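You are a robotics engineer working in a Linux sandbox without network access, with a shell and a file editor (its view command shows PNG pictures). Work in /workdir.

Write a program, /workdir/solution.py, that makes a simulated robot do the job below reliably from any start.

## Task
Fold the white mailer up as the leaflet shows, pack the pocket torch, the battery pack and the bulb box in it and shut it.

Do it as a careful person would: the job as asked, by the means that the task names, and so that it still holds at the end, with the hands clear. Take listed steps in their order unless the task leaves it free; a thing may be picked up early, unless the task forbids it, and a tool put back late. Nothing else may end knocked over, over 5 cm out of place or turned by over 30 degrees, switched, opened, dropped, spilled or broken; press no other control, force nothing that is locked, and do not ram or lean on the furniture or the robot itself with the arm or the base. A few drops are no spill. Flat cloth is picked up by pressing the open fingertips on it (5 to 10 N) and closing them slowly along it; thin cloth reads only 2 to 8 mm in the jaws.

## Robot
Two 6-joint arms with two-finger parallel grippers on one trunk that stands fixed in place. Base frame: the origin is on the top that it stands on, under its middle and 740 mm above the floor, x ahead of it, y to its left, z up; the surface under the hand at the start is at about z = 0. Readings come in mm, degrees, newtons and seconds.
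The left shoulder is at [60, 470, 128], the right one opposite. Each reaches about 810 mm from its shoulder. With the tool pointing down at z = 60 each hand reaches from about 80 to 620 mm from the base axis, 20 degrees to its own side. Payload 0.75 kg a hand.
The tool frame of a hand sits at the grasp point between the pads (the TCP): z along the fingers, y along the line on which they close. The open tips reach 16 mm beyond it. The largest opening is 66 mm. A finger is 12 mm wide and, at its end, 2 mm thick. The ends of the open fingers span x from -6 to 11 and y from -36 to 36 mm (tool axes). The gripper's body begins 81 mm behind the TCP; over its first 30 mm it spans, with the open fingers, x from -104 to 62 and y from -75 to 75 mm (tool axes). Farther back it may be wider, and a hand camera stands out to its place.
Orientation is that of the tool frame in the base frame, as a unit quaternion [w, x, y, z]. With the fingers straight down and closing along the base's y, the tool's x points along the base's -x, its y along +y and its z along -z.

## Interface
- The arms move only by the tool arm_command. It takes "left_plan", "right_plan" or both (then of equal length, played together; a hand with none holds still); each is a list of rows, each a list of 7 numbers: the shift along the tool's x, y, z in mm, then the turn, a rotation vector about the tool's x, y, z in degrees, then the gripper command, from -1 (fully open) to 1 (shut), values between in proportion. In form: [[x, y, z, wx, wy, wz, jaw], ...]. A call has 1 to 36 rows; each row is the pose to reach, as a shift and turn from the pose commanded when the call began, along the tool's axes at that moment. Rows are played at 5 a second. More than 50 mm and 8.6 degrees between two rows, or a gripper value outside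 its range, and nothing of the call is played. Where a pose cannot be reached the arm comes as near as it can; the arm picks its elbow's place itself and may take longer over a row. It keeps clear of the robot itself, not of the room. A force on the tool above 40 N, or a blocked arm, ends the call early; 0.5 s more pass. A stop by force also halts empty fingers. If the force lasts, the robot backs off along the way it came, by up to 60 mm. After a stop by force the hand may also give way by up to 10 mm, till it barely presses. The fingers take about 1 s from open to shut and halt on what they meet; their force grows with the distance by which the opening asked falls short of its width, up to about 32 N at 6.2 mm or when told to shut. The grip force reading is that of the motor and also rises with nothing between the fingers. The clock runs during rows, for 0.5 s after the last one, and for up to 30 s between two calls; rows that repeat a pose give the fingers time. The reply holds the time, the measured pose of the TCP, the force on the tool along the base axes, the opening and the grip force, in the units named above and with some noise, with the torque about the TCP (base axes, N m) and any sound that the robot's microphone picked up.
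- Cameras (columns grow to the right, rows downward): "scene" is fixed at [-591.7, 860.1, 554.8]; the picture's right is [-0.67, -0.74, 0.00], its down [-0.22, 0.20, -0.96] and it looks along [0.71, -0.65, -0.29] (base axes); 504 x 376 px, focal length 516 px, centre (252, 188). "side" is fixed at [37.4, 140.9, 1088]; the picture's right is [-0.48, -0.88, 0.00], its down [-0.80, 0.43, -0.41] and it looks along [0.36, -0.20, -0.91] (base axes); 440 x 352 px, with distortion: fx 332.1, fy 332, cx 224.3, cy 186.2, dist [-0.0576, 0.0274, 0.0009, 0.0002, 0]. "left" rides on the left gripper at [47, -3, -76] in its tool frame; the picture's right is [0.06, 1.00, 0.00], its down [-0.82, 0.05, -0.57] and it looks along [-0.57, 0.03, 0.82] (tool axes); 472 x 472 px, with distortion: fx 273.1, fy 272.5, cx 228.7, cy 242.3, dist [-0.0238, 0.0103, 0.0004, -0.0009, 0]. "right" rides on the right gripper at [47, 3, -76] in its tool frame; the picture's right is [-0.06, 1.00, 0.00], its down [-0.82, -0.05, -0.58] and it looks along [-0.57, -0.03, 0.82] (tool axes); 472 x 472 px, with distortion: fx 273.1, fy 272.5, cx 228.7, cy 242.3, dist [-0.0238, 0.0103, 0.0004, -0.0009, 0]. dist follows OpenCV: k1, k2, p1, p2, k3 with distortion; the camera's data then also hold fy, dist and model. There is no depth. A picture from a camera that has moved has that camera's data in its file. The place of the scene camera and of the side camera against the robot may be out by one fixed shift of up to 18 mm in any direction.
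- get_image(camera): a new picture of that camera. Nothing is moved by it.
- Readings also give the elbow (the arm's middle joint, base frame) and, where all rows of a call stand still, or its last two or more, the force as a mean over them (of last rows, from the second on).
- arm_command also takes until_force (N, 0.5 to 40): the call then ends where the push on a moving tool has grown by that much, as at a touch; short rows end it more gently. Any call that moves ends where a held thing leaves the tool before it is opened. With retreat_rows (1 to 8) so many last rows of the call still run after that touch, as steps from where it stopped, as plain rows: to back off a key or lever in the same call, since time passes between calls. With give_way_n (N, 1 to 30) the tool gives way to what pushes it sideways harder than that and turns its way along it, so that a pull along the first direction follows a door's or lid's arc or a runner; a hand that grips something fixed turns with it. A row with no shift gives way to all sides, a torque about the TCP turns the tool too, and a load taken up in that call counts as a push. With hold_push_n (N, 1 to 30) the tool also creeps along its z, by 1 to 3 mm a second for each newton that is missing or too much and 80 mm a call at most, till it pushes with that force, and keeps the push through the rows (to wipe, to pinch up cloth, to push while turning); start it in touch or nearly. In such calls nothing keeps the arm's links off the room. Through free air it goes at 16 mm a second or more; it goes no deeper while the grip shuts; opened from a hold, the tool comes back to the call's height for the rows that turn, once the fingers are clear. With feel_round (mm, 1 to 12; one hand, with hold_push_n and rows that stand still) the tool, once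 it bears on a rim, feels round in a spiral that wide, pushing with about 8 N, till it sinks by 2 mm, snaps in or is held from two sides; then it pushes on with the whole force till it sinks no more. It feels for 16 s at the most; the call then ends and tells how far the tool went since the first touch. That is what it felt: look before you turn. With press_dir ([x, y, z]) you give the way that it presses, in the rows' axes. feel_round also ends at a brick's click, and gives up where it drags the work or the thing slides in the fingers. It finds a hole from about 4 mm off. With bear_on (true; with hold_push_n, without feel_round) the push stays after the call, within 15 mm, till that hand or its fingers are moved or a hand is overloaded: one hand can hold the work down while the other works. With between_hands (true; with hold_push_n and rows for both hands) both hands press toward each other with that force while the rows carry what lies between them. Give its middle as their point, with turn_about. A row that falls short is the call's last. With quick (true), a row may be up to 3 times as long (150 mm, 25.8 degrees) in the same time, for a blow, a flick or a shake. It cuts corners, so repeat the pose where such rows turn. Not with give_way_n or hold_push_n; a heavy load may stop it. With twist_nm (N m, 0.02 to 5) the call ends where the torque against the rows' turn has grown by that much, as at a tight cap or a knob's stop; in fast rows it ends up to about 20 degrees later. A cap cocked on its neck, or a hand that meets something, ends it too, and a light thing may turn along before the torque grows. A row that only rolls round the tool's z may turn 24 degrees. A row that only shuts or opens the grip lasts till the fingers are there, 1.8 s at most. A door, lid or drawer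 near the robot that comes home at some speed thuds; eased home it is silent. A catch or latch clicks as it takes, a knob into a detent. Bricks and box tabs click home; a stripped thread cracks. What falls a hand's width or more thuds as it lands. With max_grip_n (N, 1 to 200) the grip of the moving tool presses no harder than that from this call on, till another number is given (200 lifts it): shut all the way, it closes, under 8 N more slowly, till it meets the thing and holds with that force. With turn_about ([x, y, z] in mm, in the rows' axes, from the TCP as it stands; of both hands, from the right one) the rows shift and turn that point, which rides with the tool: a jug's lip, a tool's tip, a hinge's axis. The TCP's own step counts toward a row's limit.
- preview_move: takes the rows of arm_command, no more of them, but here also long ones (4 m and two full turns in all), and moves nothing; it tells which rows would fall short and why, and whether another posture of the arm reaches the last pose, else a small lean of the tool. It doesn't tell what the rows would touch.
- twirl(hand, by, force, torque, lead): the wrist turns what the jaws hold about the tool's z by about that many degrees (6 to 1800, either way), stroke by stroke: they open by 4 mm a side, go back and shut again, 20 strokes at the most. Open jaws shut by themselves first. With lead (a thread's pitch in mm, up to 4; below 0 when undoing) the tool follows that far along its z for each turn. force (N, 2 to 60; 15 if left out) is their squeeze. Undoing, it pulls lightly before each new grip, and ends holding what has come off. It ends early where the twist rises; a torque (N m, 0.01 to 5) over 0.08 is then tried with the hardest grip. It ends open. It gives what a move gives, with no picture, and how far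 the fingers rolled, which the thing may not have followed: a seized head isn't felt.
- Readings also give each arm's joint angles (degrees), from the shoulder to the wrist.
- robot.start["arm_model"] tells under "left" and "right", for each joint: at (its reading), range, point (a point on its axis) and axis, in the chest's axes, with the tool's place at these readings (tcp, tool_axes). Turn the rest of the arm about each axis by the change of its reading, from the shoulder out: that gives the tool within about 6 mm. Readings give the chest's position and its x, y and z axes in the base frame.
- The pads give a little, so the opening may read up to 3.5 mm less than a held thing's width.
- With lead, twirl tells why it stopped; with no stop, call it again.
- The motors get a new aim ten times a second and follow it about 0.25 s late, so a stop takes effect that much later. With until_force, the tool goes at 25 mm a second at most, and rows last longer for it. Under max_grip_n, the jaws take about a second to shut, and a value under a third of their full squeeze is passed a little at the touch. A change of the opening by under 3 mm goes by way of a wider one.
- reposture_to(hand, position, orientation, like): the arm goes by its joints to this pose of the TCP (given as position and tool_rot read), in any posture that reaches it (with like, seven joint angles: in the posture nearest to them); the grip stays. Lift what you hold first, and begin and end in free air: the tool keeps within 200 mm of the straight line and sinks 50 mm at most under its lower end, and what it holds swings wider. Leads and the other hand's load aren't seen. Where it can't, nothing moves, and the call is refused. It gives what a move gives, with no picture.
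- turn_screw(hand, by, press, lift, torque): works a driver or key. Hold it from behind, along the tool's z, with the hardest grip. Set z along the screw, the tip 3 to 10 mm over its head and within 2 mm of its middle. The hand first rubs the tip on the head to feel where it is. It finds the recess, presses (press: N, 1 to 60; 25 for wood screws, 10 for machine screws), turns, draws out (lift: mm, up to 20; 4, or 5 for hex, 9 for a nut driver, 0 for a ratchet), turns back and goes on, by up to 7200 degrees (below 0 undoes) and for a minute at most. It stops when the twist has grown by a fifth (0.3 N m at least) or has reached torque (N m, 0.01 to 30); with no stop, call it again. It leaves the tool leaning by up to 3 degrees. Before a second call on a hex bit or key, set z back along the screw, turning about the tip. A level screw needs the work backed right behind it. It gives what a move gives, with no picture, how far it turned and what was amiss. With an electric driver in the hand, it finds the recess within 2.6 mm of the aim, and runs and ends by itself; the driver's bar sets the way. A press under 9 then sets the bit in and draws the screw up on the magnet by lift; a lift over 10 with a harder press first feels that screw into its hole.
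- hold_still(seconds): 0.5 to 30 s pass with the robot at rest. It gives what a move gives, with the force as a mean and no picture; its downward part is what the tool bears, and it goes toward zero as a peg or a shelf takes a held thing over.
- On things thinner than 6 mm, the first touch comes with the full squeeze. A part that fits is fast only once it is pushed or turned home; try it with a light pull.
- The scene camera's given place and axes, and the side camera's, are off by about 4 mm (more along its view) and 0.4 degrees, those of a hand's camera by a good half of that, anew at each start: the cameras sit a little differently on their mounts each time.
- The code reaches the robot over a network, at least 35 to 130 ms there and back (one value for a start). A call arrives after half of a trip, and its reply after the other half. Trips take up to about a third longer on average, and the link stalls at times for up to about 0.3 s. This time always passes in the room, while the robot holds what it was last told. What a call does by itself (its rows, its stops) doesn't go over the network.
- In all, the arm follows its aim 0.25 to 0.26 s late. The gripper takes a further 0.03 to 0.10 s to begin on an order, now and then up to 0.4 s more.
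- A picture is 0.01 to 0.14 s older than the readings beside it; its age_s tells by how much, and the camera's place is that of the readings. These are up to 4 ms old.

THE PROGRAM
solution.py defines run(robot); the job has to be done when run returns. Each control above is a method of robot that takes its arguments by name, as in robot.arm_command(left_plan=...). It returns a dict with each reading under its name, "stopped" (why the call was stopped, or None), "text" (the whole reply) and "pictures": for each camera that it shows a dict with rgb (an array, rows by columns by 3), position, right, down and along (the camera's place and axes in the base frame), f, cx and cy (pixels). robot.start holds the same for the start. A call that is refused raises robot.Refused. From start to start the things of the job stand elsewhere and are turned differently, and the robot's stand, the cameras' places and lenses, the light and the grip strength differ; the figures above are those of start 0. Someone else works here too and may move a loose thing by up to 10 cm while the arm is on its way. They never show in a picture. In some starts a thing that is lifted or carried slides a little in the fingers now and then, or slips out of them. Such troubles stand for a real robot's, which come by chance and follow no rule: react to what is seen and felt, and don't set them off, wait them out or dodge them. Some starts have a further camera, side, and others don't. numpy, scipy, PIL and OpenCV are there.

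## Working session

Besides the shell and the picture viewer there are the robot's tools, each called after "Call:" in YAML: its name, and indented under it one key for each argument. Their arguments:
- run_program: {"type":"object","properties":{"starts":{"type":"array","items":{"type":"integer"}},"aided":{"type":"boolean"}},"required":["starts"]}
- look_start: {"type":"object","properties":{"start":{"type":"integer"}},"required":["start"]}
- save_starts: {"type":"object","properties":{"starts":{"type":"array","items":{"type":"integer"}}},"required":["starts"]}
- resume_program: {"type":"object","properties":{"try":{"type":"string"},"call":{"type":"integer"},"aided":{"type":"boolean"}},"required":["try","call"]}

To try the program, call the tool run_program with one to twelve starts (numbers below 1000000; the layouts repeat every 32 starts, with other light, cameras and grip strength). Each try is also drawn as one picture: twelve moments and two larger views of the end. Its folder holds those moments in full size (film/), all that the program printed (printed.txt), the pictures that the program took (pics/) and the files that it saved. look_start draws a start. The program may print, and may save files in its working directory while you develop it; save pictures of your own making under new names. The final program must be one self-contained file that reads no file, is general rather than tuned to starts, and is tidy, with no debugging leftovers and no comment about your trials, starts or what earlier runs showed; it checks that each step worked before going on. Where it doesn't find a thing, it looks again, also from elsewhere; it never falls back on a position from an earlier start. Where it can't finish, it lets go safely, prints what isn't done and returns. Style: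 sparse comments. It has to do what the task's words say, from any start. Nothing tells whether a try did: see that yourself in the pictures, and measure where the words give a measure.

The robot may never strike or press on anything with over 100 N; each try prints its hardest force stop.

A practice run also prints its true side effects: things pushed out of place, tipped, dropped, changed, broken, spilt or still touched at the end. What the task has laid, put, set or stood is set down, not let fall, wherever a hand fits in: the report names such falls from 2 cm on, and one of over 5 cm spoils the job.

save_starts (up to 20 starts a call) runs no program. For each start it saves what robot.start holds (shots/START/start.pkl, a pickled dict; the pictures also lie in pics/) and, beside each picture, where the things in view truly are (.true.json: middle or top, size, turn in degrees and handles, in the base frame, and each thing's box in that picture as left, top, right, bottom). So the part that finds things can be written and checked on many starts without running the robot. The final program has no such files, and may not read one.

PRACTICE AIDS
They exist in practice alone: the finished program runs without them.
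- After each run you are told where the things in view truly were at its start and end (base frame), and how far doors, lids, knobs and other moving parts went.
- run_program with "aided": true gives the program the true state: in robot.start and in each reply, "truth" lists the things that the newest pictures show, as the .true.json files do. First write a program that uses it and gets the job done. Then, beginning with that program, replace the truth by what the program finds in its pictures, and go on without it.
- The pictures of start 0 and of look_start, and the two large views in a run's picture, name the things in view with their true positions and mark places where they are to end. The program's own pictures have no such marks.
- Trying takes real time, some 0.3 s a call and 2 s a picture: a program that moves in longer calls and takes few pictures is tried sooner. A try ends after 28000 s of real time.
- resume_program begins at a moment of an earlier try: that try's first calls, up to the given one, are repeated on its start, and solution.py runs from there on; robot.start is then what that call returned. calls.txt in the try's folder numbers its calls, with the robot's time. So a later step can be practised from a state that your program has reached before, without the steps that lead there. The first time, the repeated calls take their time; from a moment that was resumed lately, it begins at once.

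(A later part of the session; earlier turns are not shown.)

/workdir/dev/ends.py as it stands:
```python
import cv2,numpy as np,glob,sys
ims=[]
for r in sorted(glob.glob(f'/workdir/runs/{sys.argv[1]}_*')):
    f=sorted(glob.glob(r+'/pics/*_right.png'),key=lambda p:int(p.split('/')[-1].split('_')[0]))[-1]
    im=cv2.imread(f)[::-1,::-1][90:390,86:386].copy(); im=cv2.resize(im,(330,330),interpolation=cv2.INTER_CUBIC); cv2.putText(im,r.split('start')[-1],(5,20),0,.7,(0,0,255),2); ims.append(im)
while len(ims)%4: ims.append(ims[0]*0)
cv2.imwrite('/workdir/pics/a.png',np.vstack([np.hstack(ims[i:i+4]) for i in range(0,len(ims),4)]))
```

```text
truly, at the end (base frame, mm): white mailer middle [285.0, 52.0, 2.0], turned 82.0 degrees; pocket torch middle [263.0, 65.0, 12.0], turned 83.0 degrees; white mailer inside top [281.0, 53.0, 3.0], turned 82.0 degrees; battery pack middle [311.0, 73.0, 11.0], turned -95.0 degrees; bulb box middle [292.0, 12.0, 11.0], turned -8.0 degrees; lens disc middle [358.0, 385.0, 9.0], turned -90.0 degrees; lens disc middle [358.0, 310.0, 9.0], turned -90.0 degrees; reflector cup middle [278.0, 385.0, 12.0], turned -90.0 degrees; alloy thumb nut middle [433.0, 330.0, 9.0], turned 90.0 degrees; driver block middle [453.0, 390.0, 13.0], turned -90.0 degrees; reflector cup middle [278.0, 310.0, 12.0], turned -90.0 degrees; lens disc middle [358.0, 235.0, 9.0], turned -90.0 degrees; lamp module middle [208.0, 385.0, 8.0], turned -90.0 degrees; alloy thumb nut middle [483.0, 285.0, 9.0], turned 90.0 degrees; lamp module middle [208.0, 310.0, 8.0], turned -90.0 degrees; reflector cup middle [278.0, 230.0, 12.0], turned -90.0 degrees
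truly, parts that move: white mailer back wall turns from 90 (shut) to 0 (open) degrees: -0 at the start, -0 to 143 on the way, 91.2 at the end; white mailer left back ear turns from 90 (shut) to 0 (open) degrees: 0 at the start, -14.2 to 148.6 on the way, 89.5 at the end; white mailer right back ear turns from 90 (shut) to 0 (open) degrees: 0 at the start, -14.2 to 145.4 on the way, 89.5 at the end; white mailer right outer wall turns from 90 (shut) to 0 (open) degrees: -0 at the start, -0.1 to 90.4 on the way, 89.7 at the end; white mailer right wall top turns from 90 (shut) to 0 (open) degrees: 0 at the start, -0.3 to 92.8 on the way, 79.3 at the end; white mailer right inner wall turns from 90 (shut) to 0 (open) degrees: 0 at the start, 0 to 110.7 on the way, 100 at the end; white mailer right lid wing turns from 90 (shut) to 0 (open) degrees: 0 at the start, 0 to 165.8 on the way, 95.3 at the end; white mailer right front ear turns from 90 (shut) to 0 (open) degrees: -0 at the start, -27.9 to 154.7 on the way, 89.5 at the end
The mailer is folded, packed and shut.

start 727: the program ran to its end; ended at 1099 s after 659 calls; force stops 0; side effects: none; picture: runs/092_start727/film.png
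truly, at the start (base frame, mm): white mailer middle [243.0, -166.0, 2.0], turned -101.0 degrees; pocket torch middle [459.0, 106.0, 9.0], turned 136.0 degrees; white mailer inside top [247.0, -167.0, 3.0], turned -101.0 degrees; battery pack middle [318.0, -502.0, 8.0], turned 118.0 degrees; bulb box middle [331.0, -397.0, 8.0], turned 11.0 degrees; white mailer left wall top middle [272.0, -15.0, 2.0], turned to 0.0 degrees (shut 90.0, open 0.0); white mailer left inner wall middle [279.0, 19.0, 2.0], turned to 0.0 degrees (shut 90.0, open 0.0); white mailer left outer wall middle [266.0, -49.0, 2.0], turned to -0.0 degrees (shut 90.0, open 0.0); white mailer left back ear middle [344.0, -76.0, 2.0], turned to 0.0 degrees (shut 90.0, open 0.0); white mailer left front ear middle [182.0, -45.0, 2.0], turned to -0.0 degrees (shut 90.0, open 0.0); white mailer left lid wing middle [425.0, -100.0, 2.0], turned to 0.0 degrees (shut 90.0, open 0.0); white mailer back wall middle [325.0, -183.0, 2.0], turned to -0.0 degrees (shut 90.0, open 0.0); white mailer front wall middle [161.0, -150.0, 2.0], turned to 0.0 degrees (shut 90.0, open 0.0); white mailer lid middle [406.0, -199.0, 2.0], turned to -0.0 degrees (shut 90.0, open 0.0); white mailer right back ear middle [303.0, -288.0, 2.0], turned to 0.0 degrees (shut 90.0, open 0.0); white mailer right outer wall middle [220.0, -284.0, 2.0], turned to -0.0 degrees (shut 90.0, open 0.0)
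truly, at the end (base frame, mm): white mailer middle [317.0, 54.0, 2.0], turned 89.0 degrees; pocket torch middle [290.0, 68.0, 12.0], turned 90.0 degrees; white mailer inside top [313.0, 54.0, 3.0], turned 89.0 degrees; battery pack middle [337.0, 80.0, 11.0], turned -89.0 degrees; bulb box middle [331.0, 15.0, 11.0], turned -1.0 degrees; lens disc middle [358.0, 360.0, 9.0], turned -90.0 degrees; lens disc middle [358.0, 435.0, 9.0], turned -90.0 degrees; reflector cup middle [278.0, 435.0, 12.0], turned -90.0 degrees; alloy thumb nut middle [433.0, 380.0, 9.0], turned 90.0 degrees; lens disc middle [358.0, 285.0, 9.0], turned -90.0 degrees; driver block middle [453.0, 440.0, 13.0], turned -90.0 degrees; switch cap middle [438.0, 285.0, 8.0], turned -90.0 degrees; alloy thumb nut middle [483.0, 335.0, 9.0], turned 90.0 degrees; white mailer right wall top middle [318.0, 139.0, 65.0], turned to 80.8 degrees (shut 90.0, open 0.0); white mailer right outer wall middle [318.0, 142.0, 33.0], turned to 89.6 degrees (shut 90.0, open 0.0); white mailer right front ear middle [348.0, 138.0, 32.0], turned to 89.5 degrees (shut 90.0, open 0.0)
truly, parts that move: white mailer left wall top turns from 90 (shut) to 0 (open) degrees: 0 at the start, -0.5 to 98.1 on the way, 81.6 at the end; white mailer left inner wall turns from 90 (shut) to 0 (open) degrees: 0 at the start, 0 to 110.4 on the way, 97.7 at the end; white mailer left outer wall turns from 90 (shut) to 0 (open) degrees: -0 at the start, -0.1 to 90.4 on the way, 89.6 at the end; white mailer left back ear turns from 90 (shut) to 0 (open) degrees: 0 at the start, -21.1 to 149.1 on the way, 89.5 at the end; white mailer left front ear turns from 90 (shut) to 0 (open) degrees: -0 at the start, -29.3 to 157.3 on the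 way, 89.5 at the end; white mailer left lid wing turns from 90 (shut) to 0 (open) degrees: 0 at the start, -2.4 to 166.5 on the way, 94.5 at the end; white mailer back wall turns from 90 (shut) to 0 (open) degrees: -0 at the start, -0 to 145.5 on the way, 91.2 at the end; white mailer front wall turns from 90 (shut) to 0 (open) degrees: 0 at the start, 0 to 147.4 on the way, 89.1 at the end
The mailer is folded, packed and shut.

start 728: the program ran to its end; ended at 1130 s after 669 calls; force stops 0; side effects: none; picture: runs/092_start728/film.png
truly, at the start (base frame, mm): white mailer middle [432.0, -150.0, 2.0], turned 98.0 degrees; pocket torch middle [274.0, 132.0, 9.0], turned 119.0 degrees; white mailer inside top [428.0, -151.0, 3.0], turned 98.0 degrees; battery pack middle [527.0, -467.0, 8.0], turned -116.0 degrees; bulb box middle [250.0, -402.0, 8.0], turned -130.0 degrees; lens disc middle [408.0, 435.0, 9.0], turned -90.0 degrees; reflector cup middle [328.0, 435.0, 12.0], turned -90.0 degrees; driver block middle [503.0, 440.0, 13.0], turned -90.0 degrees; lens disc middle [408.0, 360.0, 9.0], turned -90.0 degrees; alloy thumb nut middle [483.0, 380.0, 9.0], turned 90.0 degrees; reflector cup middle [328.0, 360.0, 12.0], turned -90.0 degrees; lamp module middle [258.0, 435.0, 8.0], turned -90.0 degrees; lamp module middle [258.0, 360.0, 8.0], turned -90.0 degrees; lens disc middle [408.0, 285.0, 9.0], turned -90.0 degrees; white mailer left inner wall middle [457.0, -338.0, 2.0], turned to 0.0 degrees (shut 90.0, open 0.0); alloy thumb nut middle [533.0, 335.0, 9.0], turned 90.0 degrees
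truly, at the end (base frame, mm): white mailer middle [319.0, 47.0, 2.0], turned 88.0 degrees; pocket torch middle [290.0, 62.0, 12.0], turned 88.0 degrees; white mailer inside top [315.0, 47.0, 3.0], turned 88.0 degrees; battery pack middle [338.0, 71.0, 11.0], turned -90.0 degrees; bulb box middle [331.0, 6.0, 11.0], turned 177.0 degrees; reflector cup middle [328.0, 360.0, 12.0], turned -90.0 degrees; reflector cup middle [328.0, 435.0, 12.0], turned -90.0 degrees; lens disc middle [408.0, 360.0, 9.0], turned -90.0 degrees; lens disc middle [408.0, 435.0, 9.0], turned -90.0 degrees; reflector cup middle [328.0, 285.0, 12.0], turned -90.0 degrees; lamp module middle [258.0, 360.0, 8.0], turned -90.0 degrees; lens disc middle [408.0, 285.0, 9.0], turned -90.0 degrees; lamp module middle [258.0, 435.0, 8.0], turned -90.0 degrees; alloy thumb nut middle [483.0, 380.0, 9.0], turned 90.0 degrees; lamp module middle [258.0, 285.0, 8.0], turned -90.0 degrees; driver block middle [503.0, 440.0, 13.0], turned -90.0 degrees
truly, parts that move: white mailer left inner wall turns from 90 (shut) to 0 (open) degrees: 0 at the start, 0 to 110.5 on the way, 98 at the end; white mailer left lid wing turns from 90 (shut) to 0 (open) degrees: 0 at the start, 0 to 162.4 on the way, 94.6 at the end; white mailer lid turns from 90 (shut) to 0 (open) degrees: -0 at the start, -12.5 to 91.4 on the way, 91.4 at the end; white mailer back wall turns from 90 (shut) to 0 (open) degrees: -0 at the start, -0.1 to 146.1 on the way, 91.2 at the end; white mailer left back ear turns from 90 (shut) to 0 (open) degrees: 0 at the start, -22.8 to 149.5 on the way, 89.5 at the end; white mailer tuck flap turns from 90 (shut) to 0 (open) degrees: -0 at the start, -0 to 113.6 on the way, 88.2 at the end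; white mailer left outer wall turns from 90 (shut) to 0 (open) degrees: -0 at the start, -0.1 to 90.4 on the way, 89.6 at the end; white mailer right lid wing turns from 90 (shut) to 0 (open) degrees: 0 at the start, -0.2 to 164.4 on the way, 94.4 at the end
The mailer is folded, packed and shut.

start 731: the program ran to its end; ended at 1127 s after 671 calls; force stops 0; side effects: none; picture: runs/092_start731/film.png
truly, at the start (base frame, mm): white mailer middle [301.0, -254.0, 2.0], turned 29.0 degrees; pocket torch middle [382.0, 63.0, 9.0], turned 65.0 degrees; white mailer inside top [299.0, -251.0, 3.0], turned 29.0 degrees; battery pack middle [391.0, -425.0, 8.0], turned 63.0 degrees; bulb box middle [453.0, -444.0, 8.0], turned -63.0 degrees; lens disc middle [408.0, 435.0, 9.0], turned -90.0 degrees; reflector cup middle [328.0, 435.0, 12.0], turned -90.0 degrees; white mailer left front ear middle [247.0, -379.0, 2.0], turned to -0.0 degrees (shut 90.0, open 0.0); driver block middle [503.0, 440.0, 13.0], turned -90.0 degrees; lens disc middle [408.0, 360.0, 9.0], turned -90.0 degrees; white mailer front wall middle [342.0, -327.0, 2.0], turned to 0.0 degrees (shut 90.0, open 0.0); alloy thumb nut middle [483.0, 380.0, 9.0], turned 90.0 degrees; reflector cup middle [328.0, 360.0, 12.0], turned -90.0 degrees; lamp module middle [258.0, 435.0, 8.0], turned -90.0 degrees; white mailer left outer wall middle [196.0, -312.0, 2.0], turned to -0.0 degrees (shut 90.0, open 0.0); white mailer left wall top middle [166.0, -329.0, 2.0], turned to 0.0 degrees (shut 90.0, open 0.0)
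truly, at the end (base frame, mm): white mailer middle [315.0, 47.0, 2.0], turned 88.0 degrees; pocket torch middle [291.0, 54.0, 12.0], turned 89.0 degrees; white mailer inside top [311.0, 47.0, 3.0], turned 88.0 degrees; battery pack middle [322.0, 70.0, 11.0], turned 90.0 degrees; bulb box middle [326.0, 3.0, 11.0], turned -2.0 degrees; reflector cup middle [328.0, 360.0, 12.0], turned -90.0 degrees; reflector cup middle [328.0, 435.0, 12.0], turned -90.0 degrees; lens disc middle [408.0, 360.0, 9.0], turned -90.0 degrees; lens disc middle [408.0, 435.0, 9.0], turned -90.0 degrees; reflector cup middle [328.0, 285.0, 12.0], turned -90.0 degrees; lamp module middle [258.0, 360.0, 8.0], turned -90.0 degrees; lamp module middle [258.0, 435.0, 8.0], turned -90.0 degrees; lens disc middle [408.0, 285.0, 9.0], turned -90.0 degrees; alloy thumb nut middle [483.0, 380.0, 9.0], turned 90.0 degrees; lamp module middle [258.0, 285.0, 8.0], turned -90.0 degrees; driver block middle [503.0, 440.0, 13.0], turned -90.0 degrees
truly, parts that move: white mailer left front ear turns from 90 (shut) to 0 (open) degrees: -0 at the start, -37.1 to 158.1 on the way, 89.5 at the end; white mailer front wall turns from 90 (shut) to 0 (open) degrees: 0 at the start, 0 to 149.1 on the way, 88.4 at the end; white mailer left outer wall turns from 90 (shut) to 0 (open) degrees: -0 at the start, -0.1 to 90.4 on the way, 89.7 at the end; white mailer left wall top turns from 90 (shut) to 0 (open) degrees: 0 at the start, -0.2 to 84.5 on the way, 76.4 at the end; white mailer back wall turns from 90 (shut) to 0 (open) degrees: -0 at the start, -0 to 144.2 on the way, 91.2 at the end; white mailer left back ear turns from 90 (shut) to 0 (open) degrees: 0 at the start, -17.8 to 141.6 on the way,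 89.5 at the end; white mailer lid turns from 90 (shut) to 0 (open) degrees: -0 at the start, -12 to 91.4 on the way, 91.4 at the end; white mailer left lid wing turns from 90 (shut) to 0 (open) degrees: 0 at the start, 0 to 163.4 on the way, 93.5 at the end
At packing: stopped (right hand): the held thing left the tool; the commanded pose is now the measured one
At packing: stopped in row 4 (right hand): the held thing left the tool; the commanded pose is now the measured one
The mailer is folded, packed and shut.

start 733: the program ran to its end; ended at 1187 s after 721 calls; force stops 0; side effects: none; picture: runs/092_start733/film.png
truly, at the start (base frame, mm): white mailer middle [262.0, -112.0, 2.0], turned 180.0 degrees; pocket torch middle [382.0, 66.0, 9.0], turned -145.0 degrees; white mailer inside top [262.0, -116.0, 3.0], turned 180.0 degrees; battery pack middle [330.0, -489.0, 8.0], turned -1.0 degrees; bulb box middle [460.0, -293.0, 8.0], turned -40.0 degrees; lens disc middle [408.0, 435.0, 9.0], turned -90.0 degrees; reflector cup middle [328.0, 435.0, 12.0], turned -90.0 degrees; driver block middle [503.0, 440.0, 13.0], turned -90.0 degrees; lens disc middle [408.0, 360.0, 9.0], turned -90.0 degrees; alloy thumb nut middle [483.0, 380.0, 9.0], turned 90.0 degrees; reflector cup middle [328.0, 360.0, 12.0], turned -90.0 degrees; white mailer tuck flap middle [262.0, -357.0, 2.0], turned to -0.0 degrees (shut 90.0, open 0.0); lamp module middle [258.0, 435.0, 8.0], turned -90.0 degrees; lamp module middle [258.0, 360.0, 8.0], turned -90.0 degrees; lens disc middle [408.0, 285.0, 9.0], turned -90.0 degrees; alloy thumb nut middle [533.0, 335.0, 9.0], turned 90.0 degrees
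truly, at the end (base frame, mm): white mailer middle [303.0, 48.0, 2.0], turned 90.0 degrees; pocket torch middle [278.0, 63.0, 12.0], turned -90.0 degrees; white mailer inside top [299.0, 48.0, 3.0], turned 90.0 degrees; battery pack middle [322.0, 74.0, 11.0], turned -89.0 degrees; bulb box middle [318.0, 8.0, 11.0], turned 0.0 degrees; reflector cup middle [328.0, 360.0, 12.0], turned -90.0 degrees; reflector cup middle [328.0, 435.0, 12.0], turned -90.0 degrees; lens disc middle [408.0, 360.0, 9.0], turned -90.0 degrees; lens disc middle [408.0, 435.0, 9.0], turned -90.0 degrees; lamp module middle [258.0, 360.0, 8.0], turned -90.0 degrees; reflector cup middle [328.0, 285.0, 12.0], turned -90.0 degrees; lamp module middle [258.0, 435.0, 8.0], turned -90.0 degrees; lens disc middle [408.0, 285.0, 9.0], turned -90.0 degrees; lamp module middle [258.0, 285.0, 8.0], turned -90.0 degrees; alloy thumb nut middle [483.0, 380.0, 9.0], turned 90.0 degrees; driver block middle [503.0, 440.0, 13.0], turned -90.0 degrees
truly, parts that move: white mailer tuck flap turns from 90 (shut) to 0 (open) degrees: -0 at the start, -0 to 123.3 on the way, 88.2 at the end; white mailer back wall turns from 90 (shut) to 0 (open) degrees: -0 at the start, -0.1 to 144.5 on the way, 91.2 at the end; white mailer lid turns from 90 (shut) to 0 (open) degrees: -0 at the start, -10.3 to 91.4 on the way, 91.4 at the end; white mailer right back ear turns from 90 (shut) to 0 (open) degrees: 0 at the start, -18.6 to 141.3 on the way, 89.5 at the end; white mailer right lid wing turns from 90 (shut) to 0 (open) degrees: 0 at the start, -0.8 to 164.4 on the way, 95.5 at the end; white mailer right outer wall turns from 90 (shut) to 0 (open) degrees: -0 at the start, -0.1 to 90.4 on the way, 89.6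 at the end; white mailer left back ear turns from 90 (shut) to 0 (open) degrees: 0 at the start, -18.6 to 150.2 on the way, 89.5 at the end; white mailer left lid wing turns from 90 (shut) to 0 (open) degrees: 0 at the start, -0.4 to 162.7 on the way, 95.1 at the end
The mailer is folded, packed and shut.

start 734: the program ran to its end; ended at 1173 s after 665 calls; force stops 0; side effects: none; picture: runs/092_start734/film.png
truly, at the start (base frame, mm): white mailer middle [230.0, -198.0, 2.0], turned -81.0 degrees; pocket torch middle [428.0, 126.0, 9.0], turned 65.0 degrees; white mailer inside top [234.0, -197.0, 3.0], turned -81.0 degrees; battery pack middle [427.0, -380.0, 8.0], turned -157.0 degrees; bulb box middle [498.0, -505.0, 8.0], turned -7.0 degrees; driver block middle [453.0, 440.0, 13.0], turned -90.0 degrees; lens disc middle [358.0, 435.0, 9.0], turned -90.0 degrees; alloy thumb nut middle [433.0, 380.0, 9.0], turned 90.0 degrees; white mailer right inner wall middle [260.0, -385.0, 2.0], turned to 0.0 degrees (shut 90.0, open 0.0); white mailer right wall top middle [255.0, -351.0, 2.0], turned to 0.0 degrees (shut 90.0, open 0.0); white mailer right back ear middle [329.0, -291.0, 2.0], turned to 0.0 degrees (shut 90.0, open 0.0); lens disc middle [358.0, 360.0, 9.0], turned -90.0 degrees; white mailer right outer wall middle [249.0, -317.0, 2.0], turned to -0.0 degrees (shut 90.0, open 0.0); reflector cup middle [278.0, 435.0, 12.0], turned -90.0 degrees; white mailer right lid wing middle [410.0, -270.0, 2.0], turned to 0.0 degrees (shut 90.0, open 0.0); alloy thumb nut middle [483.0, 335.0, 9.0], turned 90.0 degrees
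truly, at the end (base frame, mm): white mailer middle [305.0, 47.0, 2.0], turned 89.0 degrees; pocket torch middle [280.0, 63.0, 12.0], turned 89.0 degrees; white mailer inside top [301.0, 47.0, 3.0], turned 89.0 degrees; battery pack middle [325.0, 71.0, 11.0], turned -87.0 degrees; bulb box middle [319.0, 5.0, 11.0], turned 0.0 degrees; lens disc middle [358.0, 360.0, 9.0], turned -90.0 degrees; lens disc middle [358.0, 435.0, 9.0], turned -90.0 degrees; reflector cup middle [278.0, 360.0, 12.0], turned -90.0 degrees; alloy thumb nut middle [433.0, 380.0, 9.0], turned 90.0 degrees; reflector cup middle [278.0, 435.0, 12.0], turned -90.0 degrees; lens disc middle [358.0, 285.0, 9.0], turned -90.0 degrees; driver block middle [453.0, 440.0, 13.0], turned -90.0 degrees; reflector cup middle [278.0, 285.0, 12.0], turned -90.0 degrees; switch cap middle [438.0, 285.0, 8.0], turned -90.0 degrees; alloy thumb nut middle [483.0, 335.0, 9.0], turned 90.0 degrees; lamp module middle [208.0, 360.0, 8.0], turned -90.0 degrees
truly, parts that move: white mailer right inner wall turns from 90 (shut) to 0 (open) degrees: 0 at the start, 0 to 110.5 on the way, 99.8 at the end; white mailer right wall top turns from 90 (shut) to 0 (open) degrees: 0 at the start, -0.6 to 90.3 on the way, 79.4 at the end; white mailer right back ear turns from 90 (shut) to 0 (open) degrees: 0 at the start, -20.3 to 125.8 on the way, 89.5 at the end; white mailer right outer wall turns from 90 (shut) to 0 (open) degrees: -0 at the start, -0.6 to 90.4 on the way, 89.6 at the end; white mailer right lid wing turns from 90 (shut) to 0 (open) degrees: 0 at the start, -2 to 165.4 on the way, 95.3 at the end; white mailer back wall turns from 90 (shut) to 0 (open) degrees: -0 at the start, -0.1 to 145.1 on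 the way, 91.2 at the end; white mailer front wall turns from 90 (shut) to 0 (open) degrees: 0 at the start, 0 to 146.8 on the way, 88.8 at the end; white mailer right front ear turns from 90 (shut) to 0 (open) degrees: -0 at the start, -27.9 to 151.5 on the way, 89.5 at the end
The mailer is folded, packed and shut.
```

```bash
cd /workdir; python3 dev/ends.py 092; python3 - <<'EOF'
import cv2,glob,numpy as np
def pics(r): return sorted(glob.glob(f'runs/{r}/pics/*.png'),key=lambda p:int(p.split('/')[-1].split('_')[0]))
def cell(f):
    im=cv2.resize(cv2.imread(f)[::-1,::-1].copy(),(260,260),interpolation=cv2.INTER_AREA); cv2.putText(im,f.split('/')[1][-3:]+' '+f.split('/')[-1][:-4],(5,16),0,.5,(0,0,255),2); return im
ims=[cell(f) for f in pics('092_start731')[-46:-22]]
cv2.imwrite('pics/b.png',np.vstack([np.hstack(ims[i:i+6]) for i in range(0,24,6)]))
EOF
cmp solution.py runs/092_start731/solution.py && echo same
```

```text
same
```

View /workdir/pics/a.png

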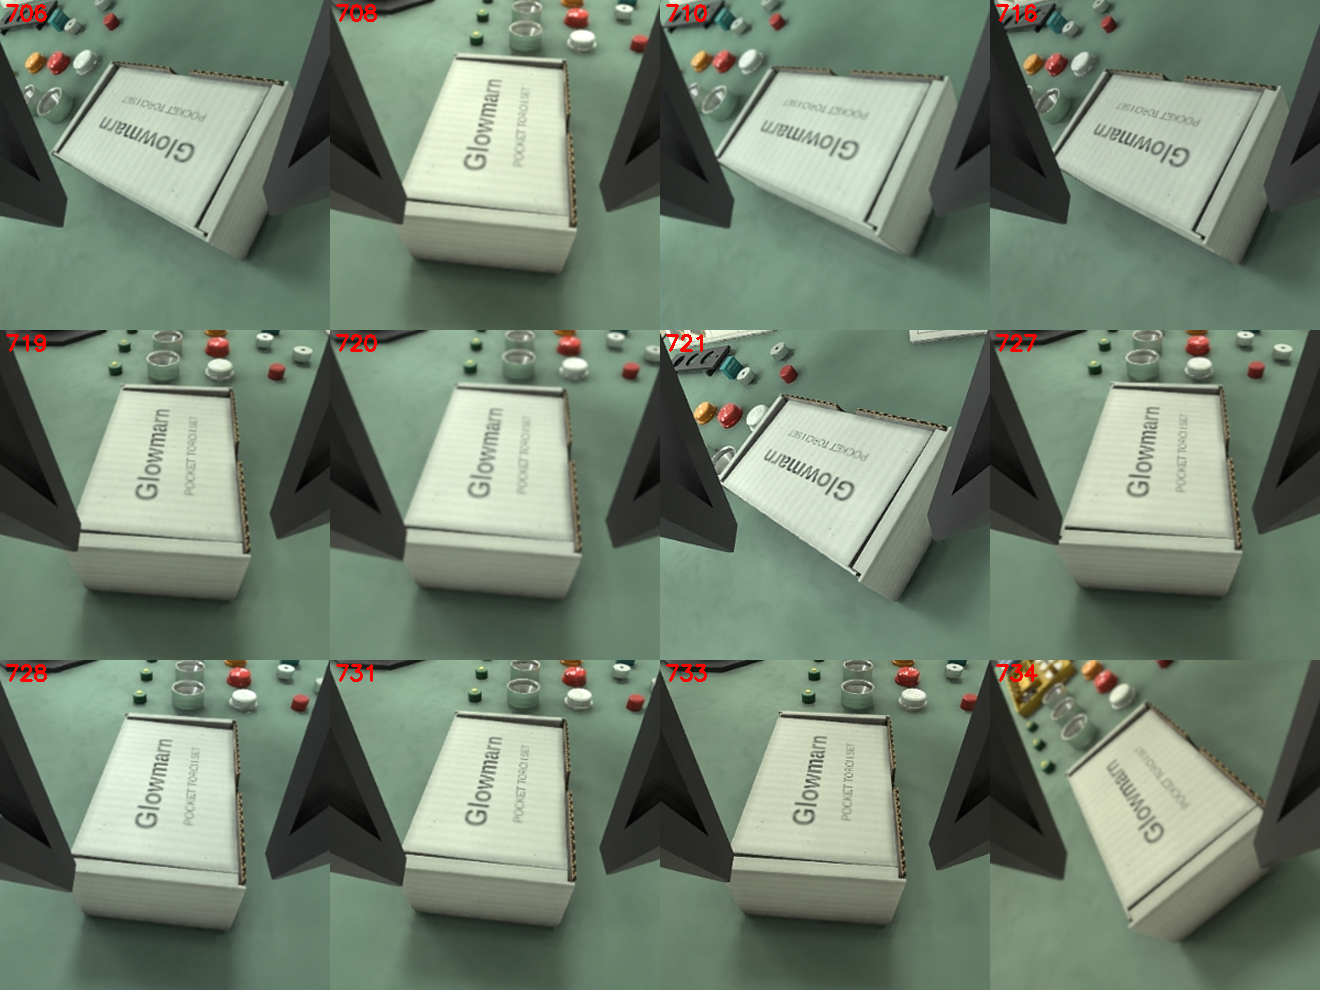

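View /workdir/pics/b.png

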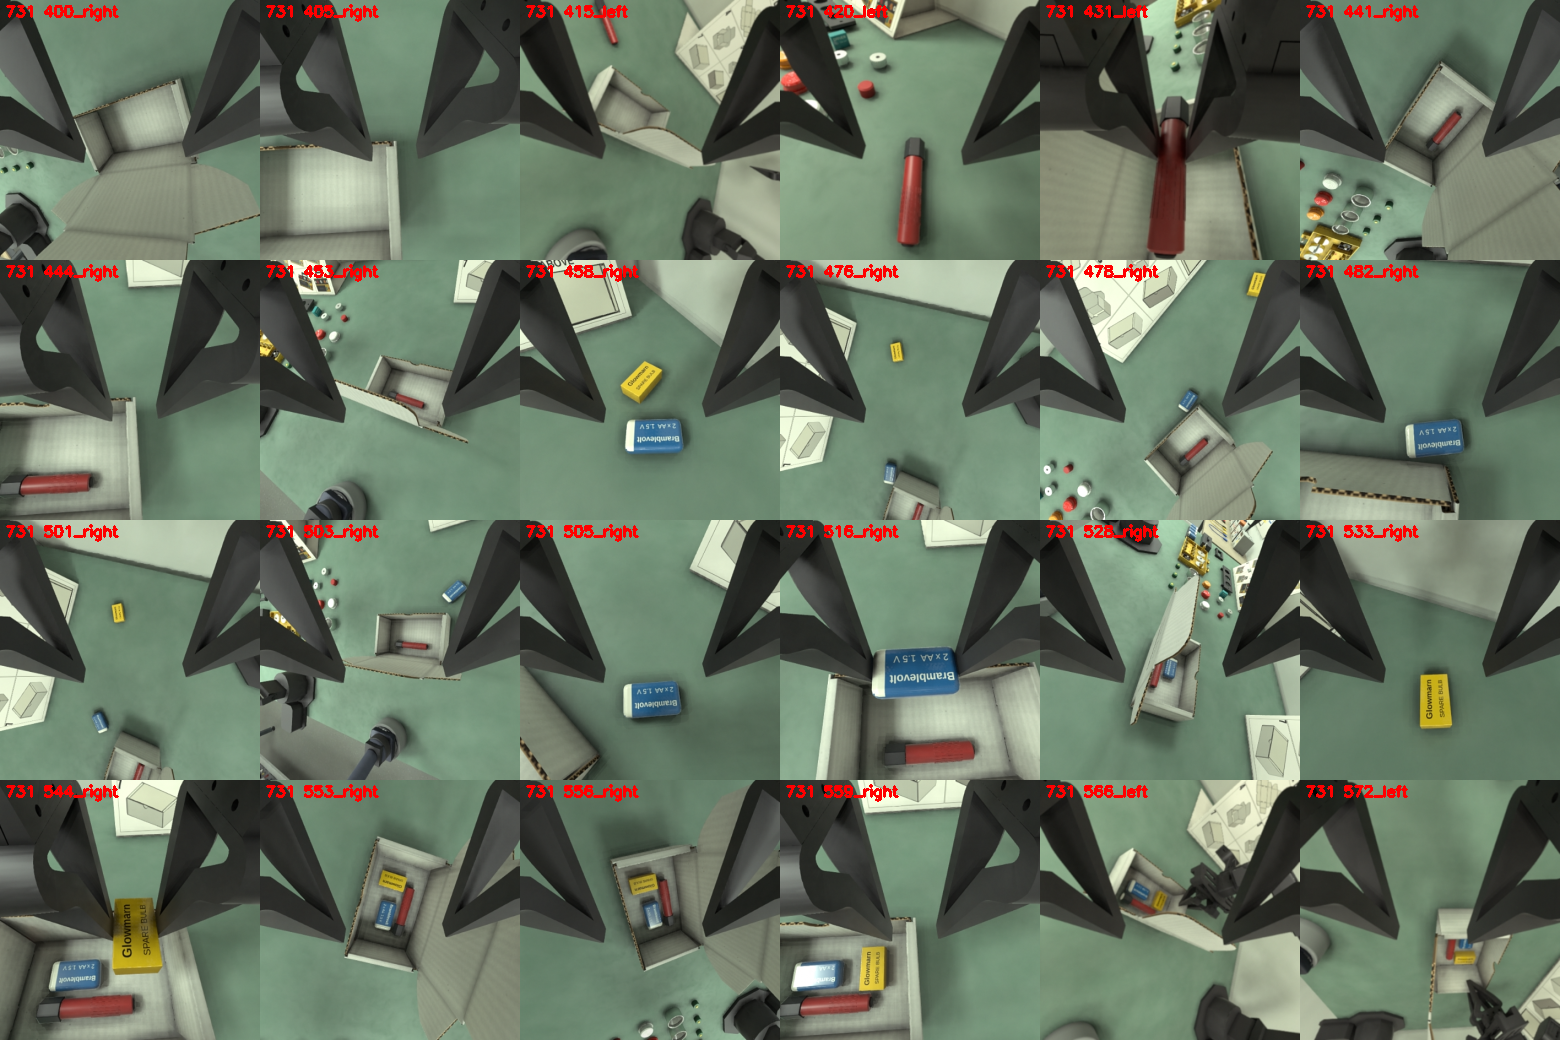

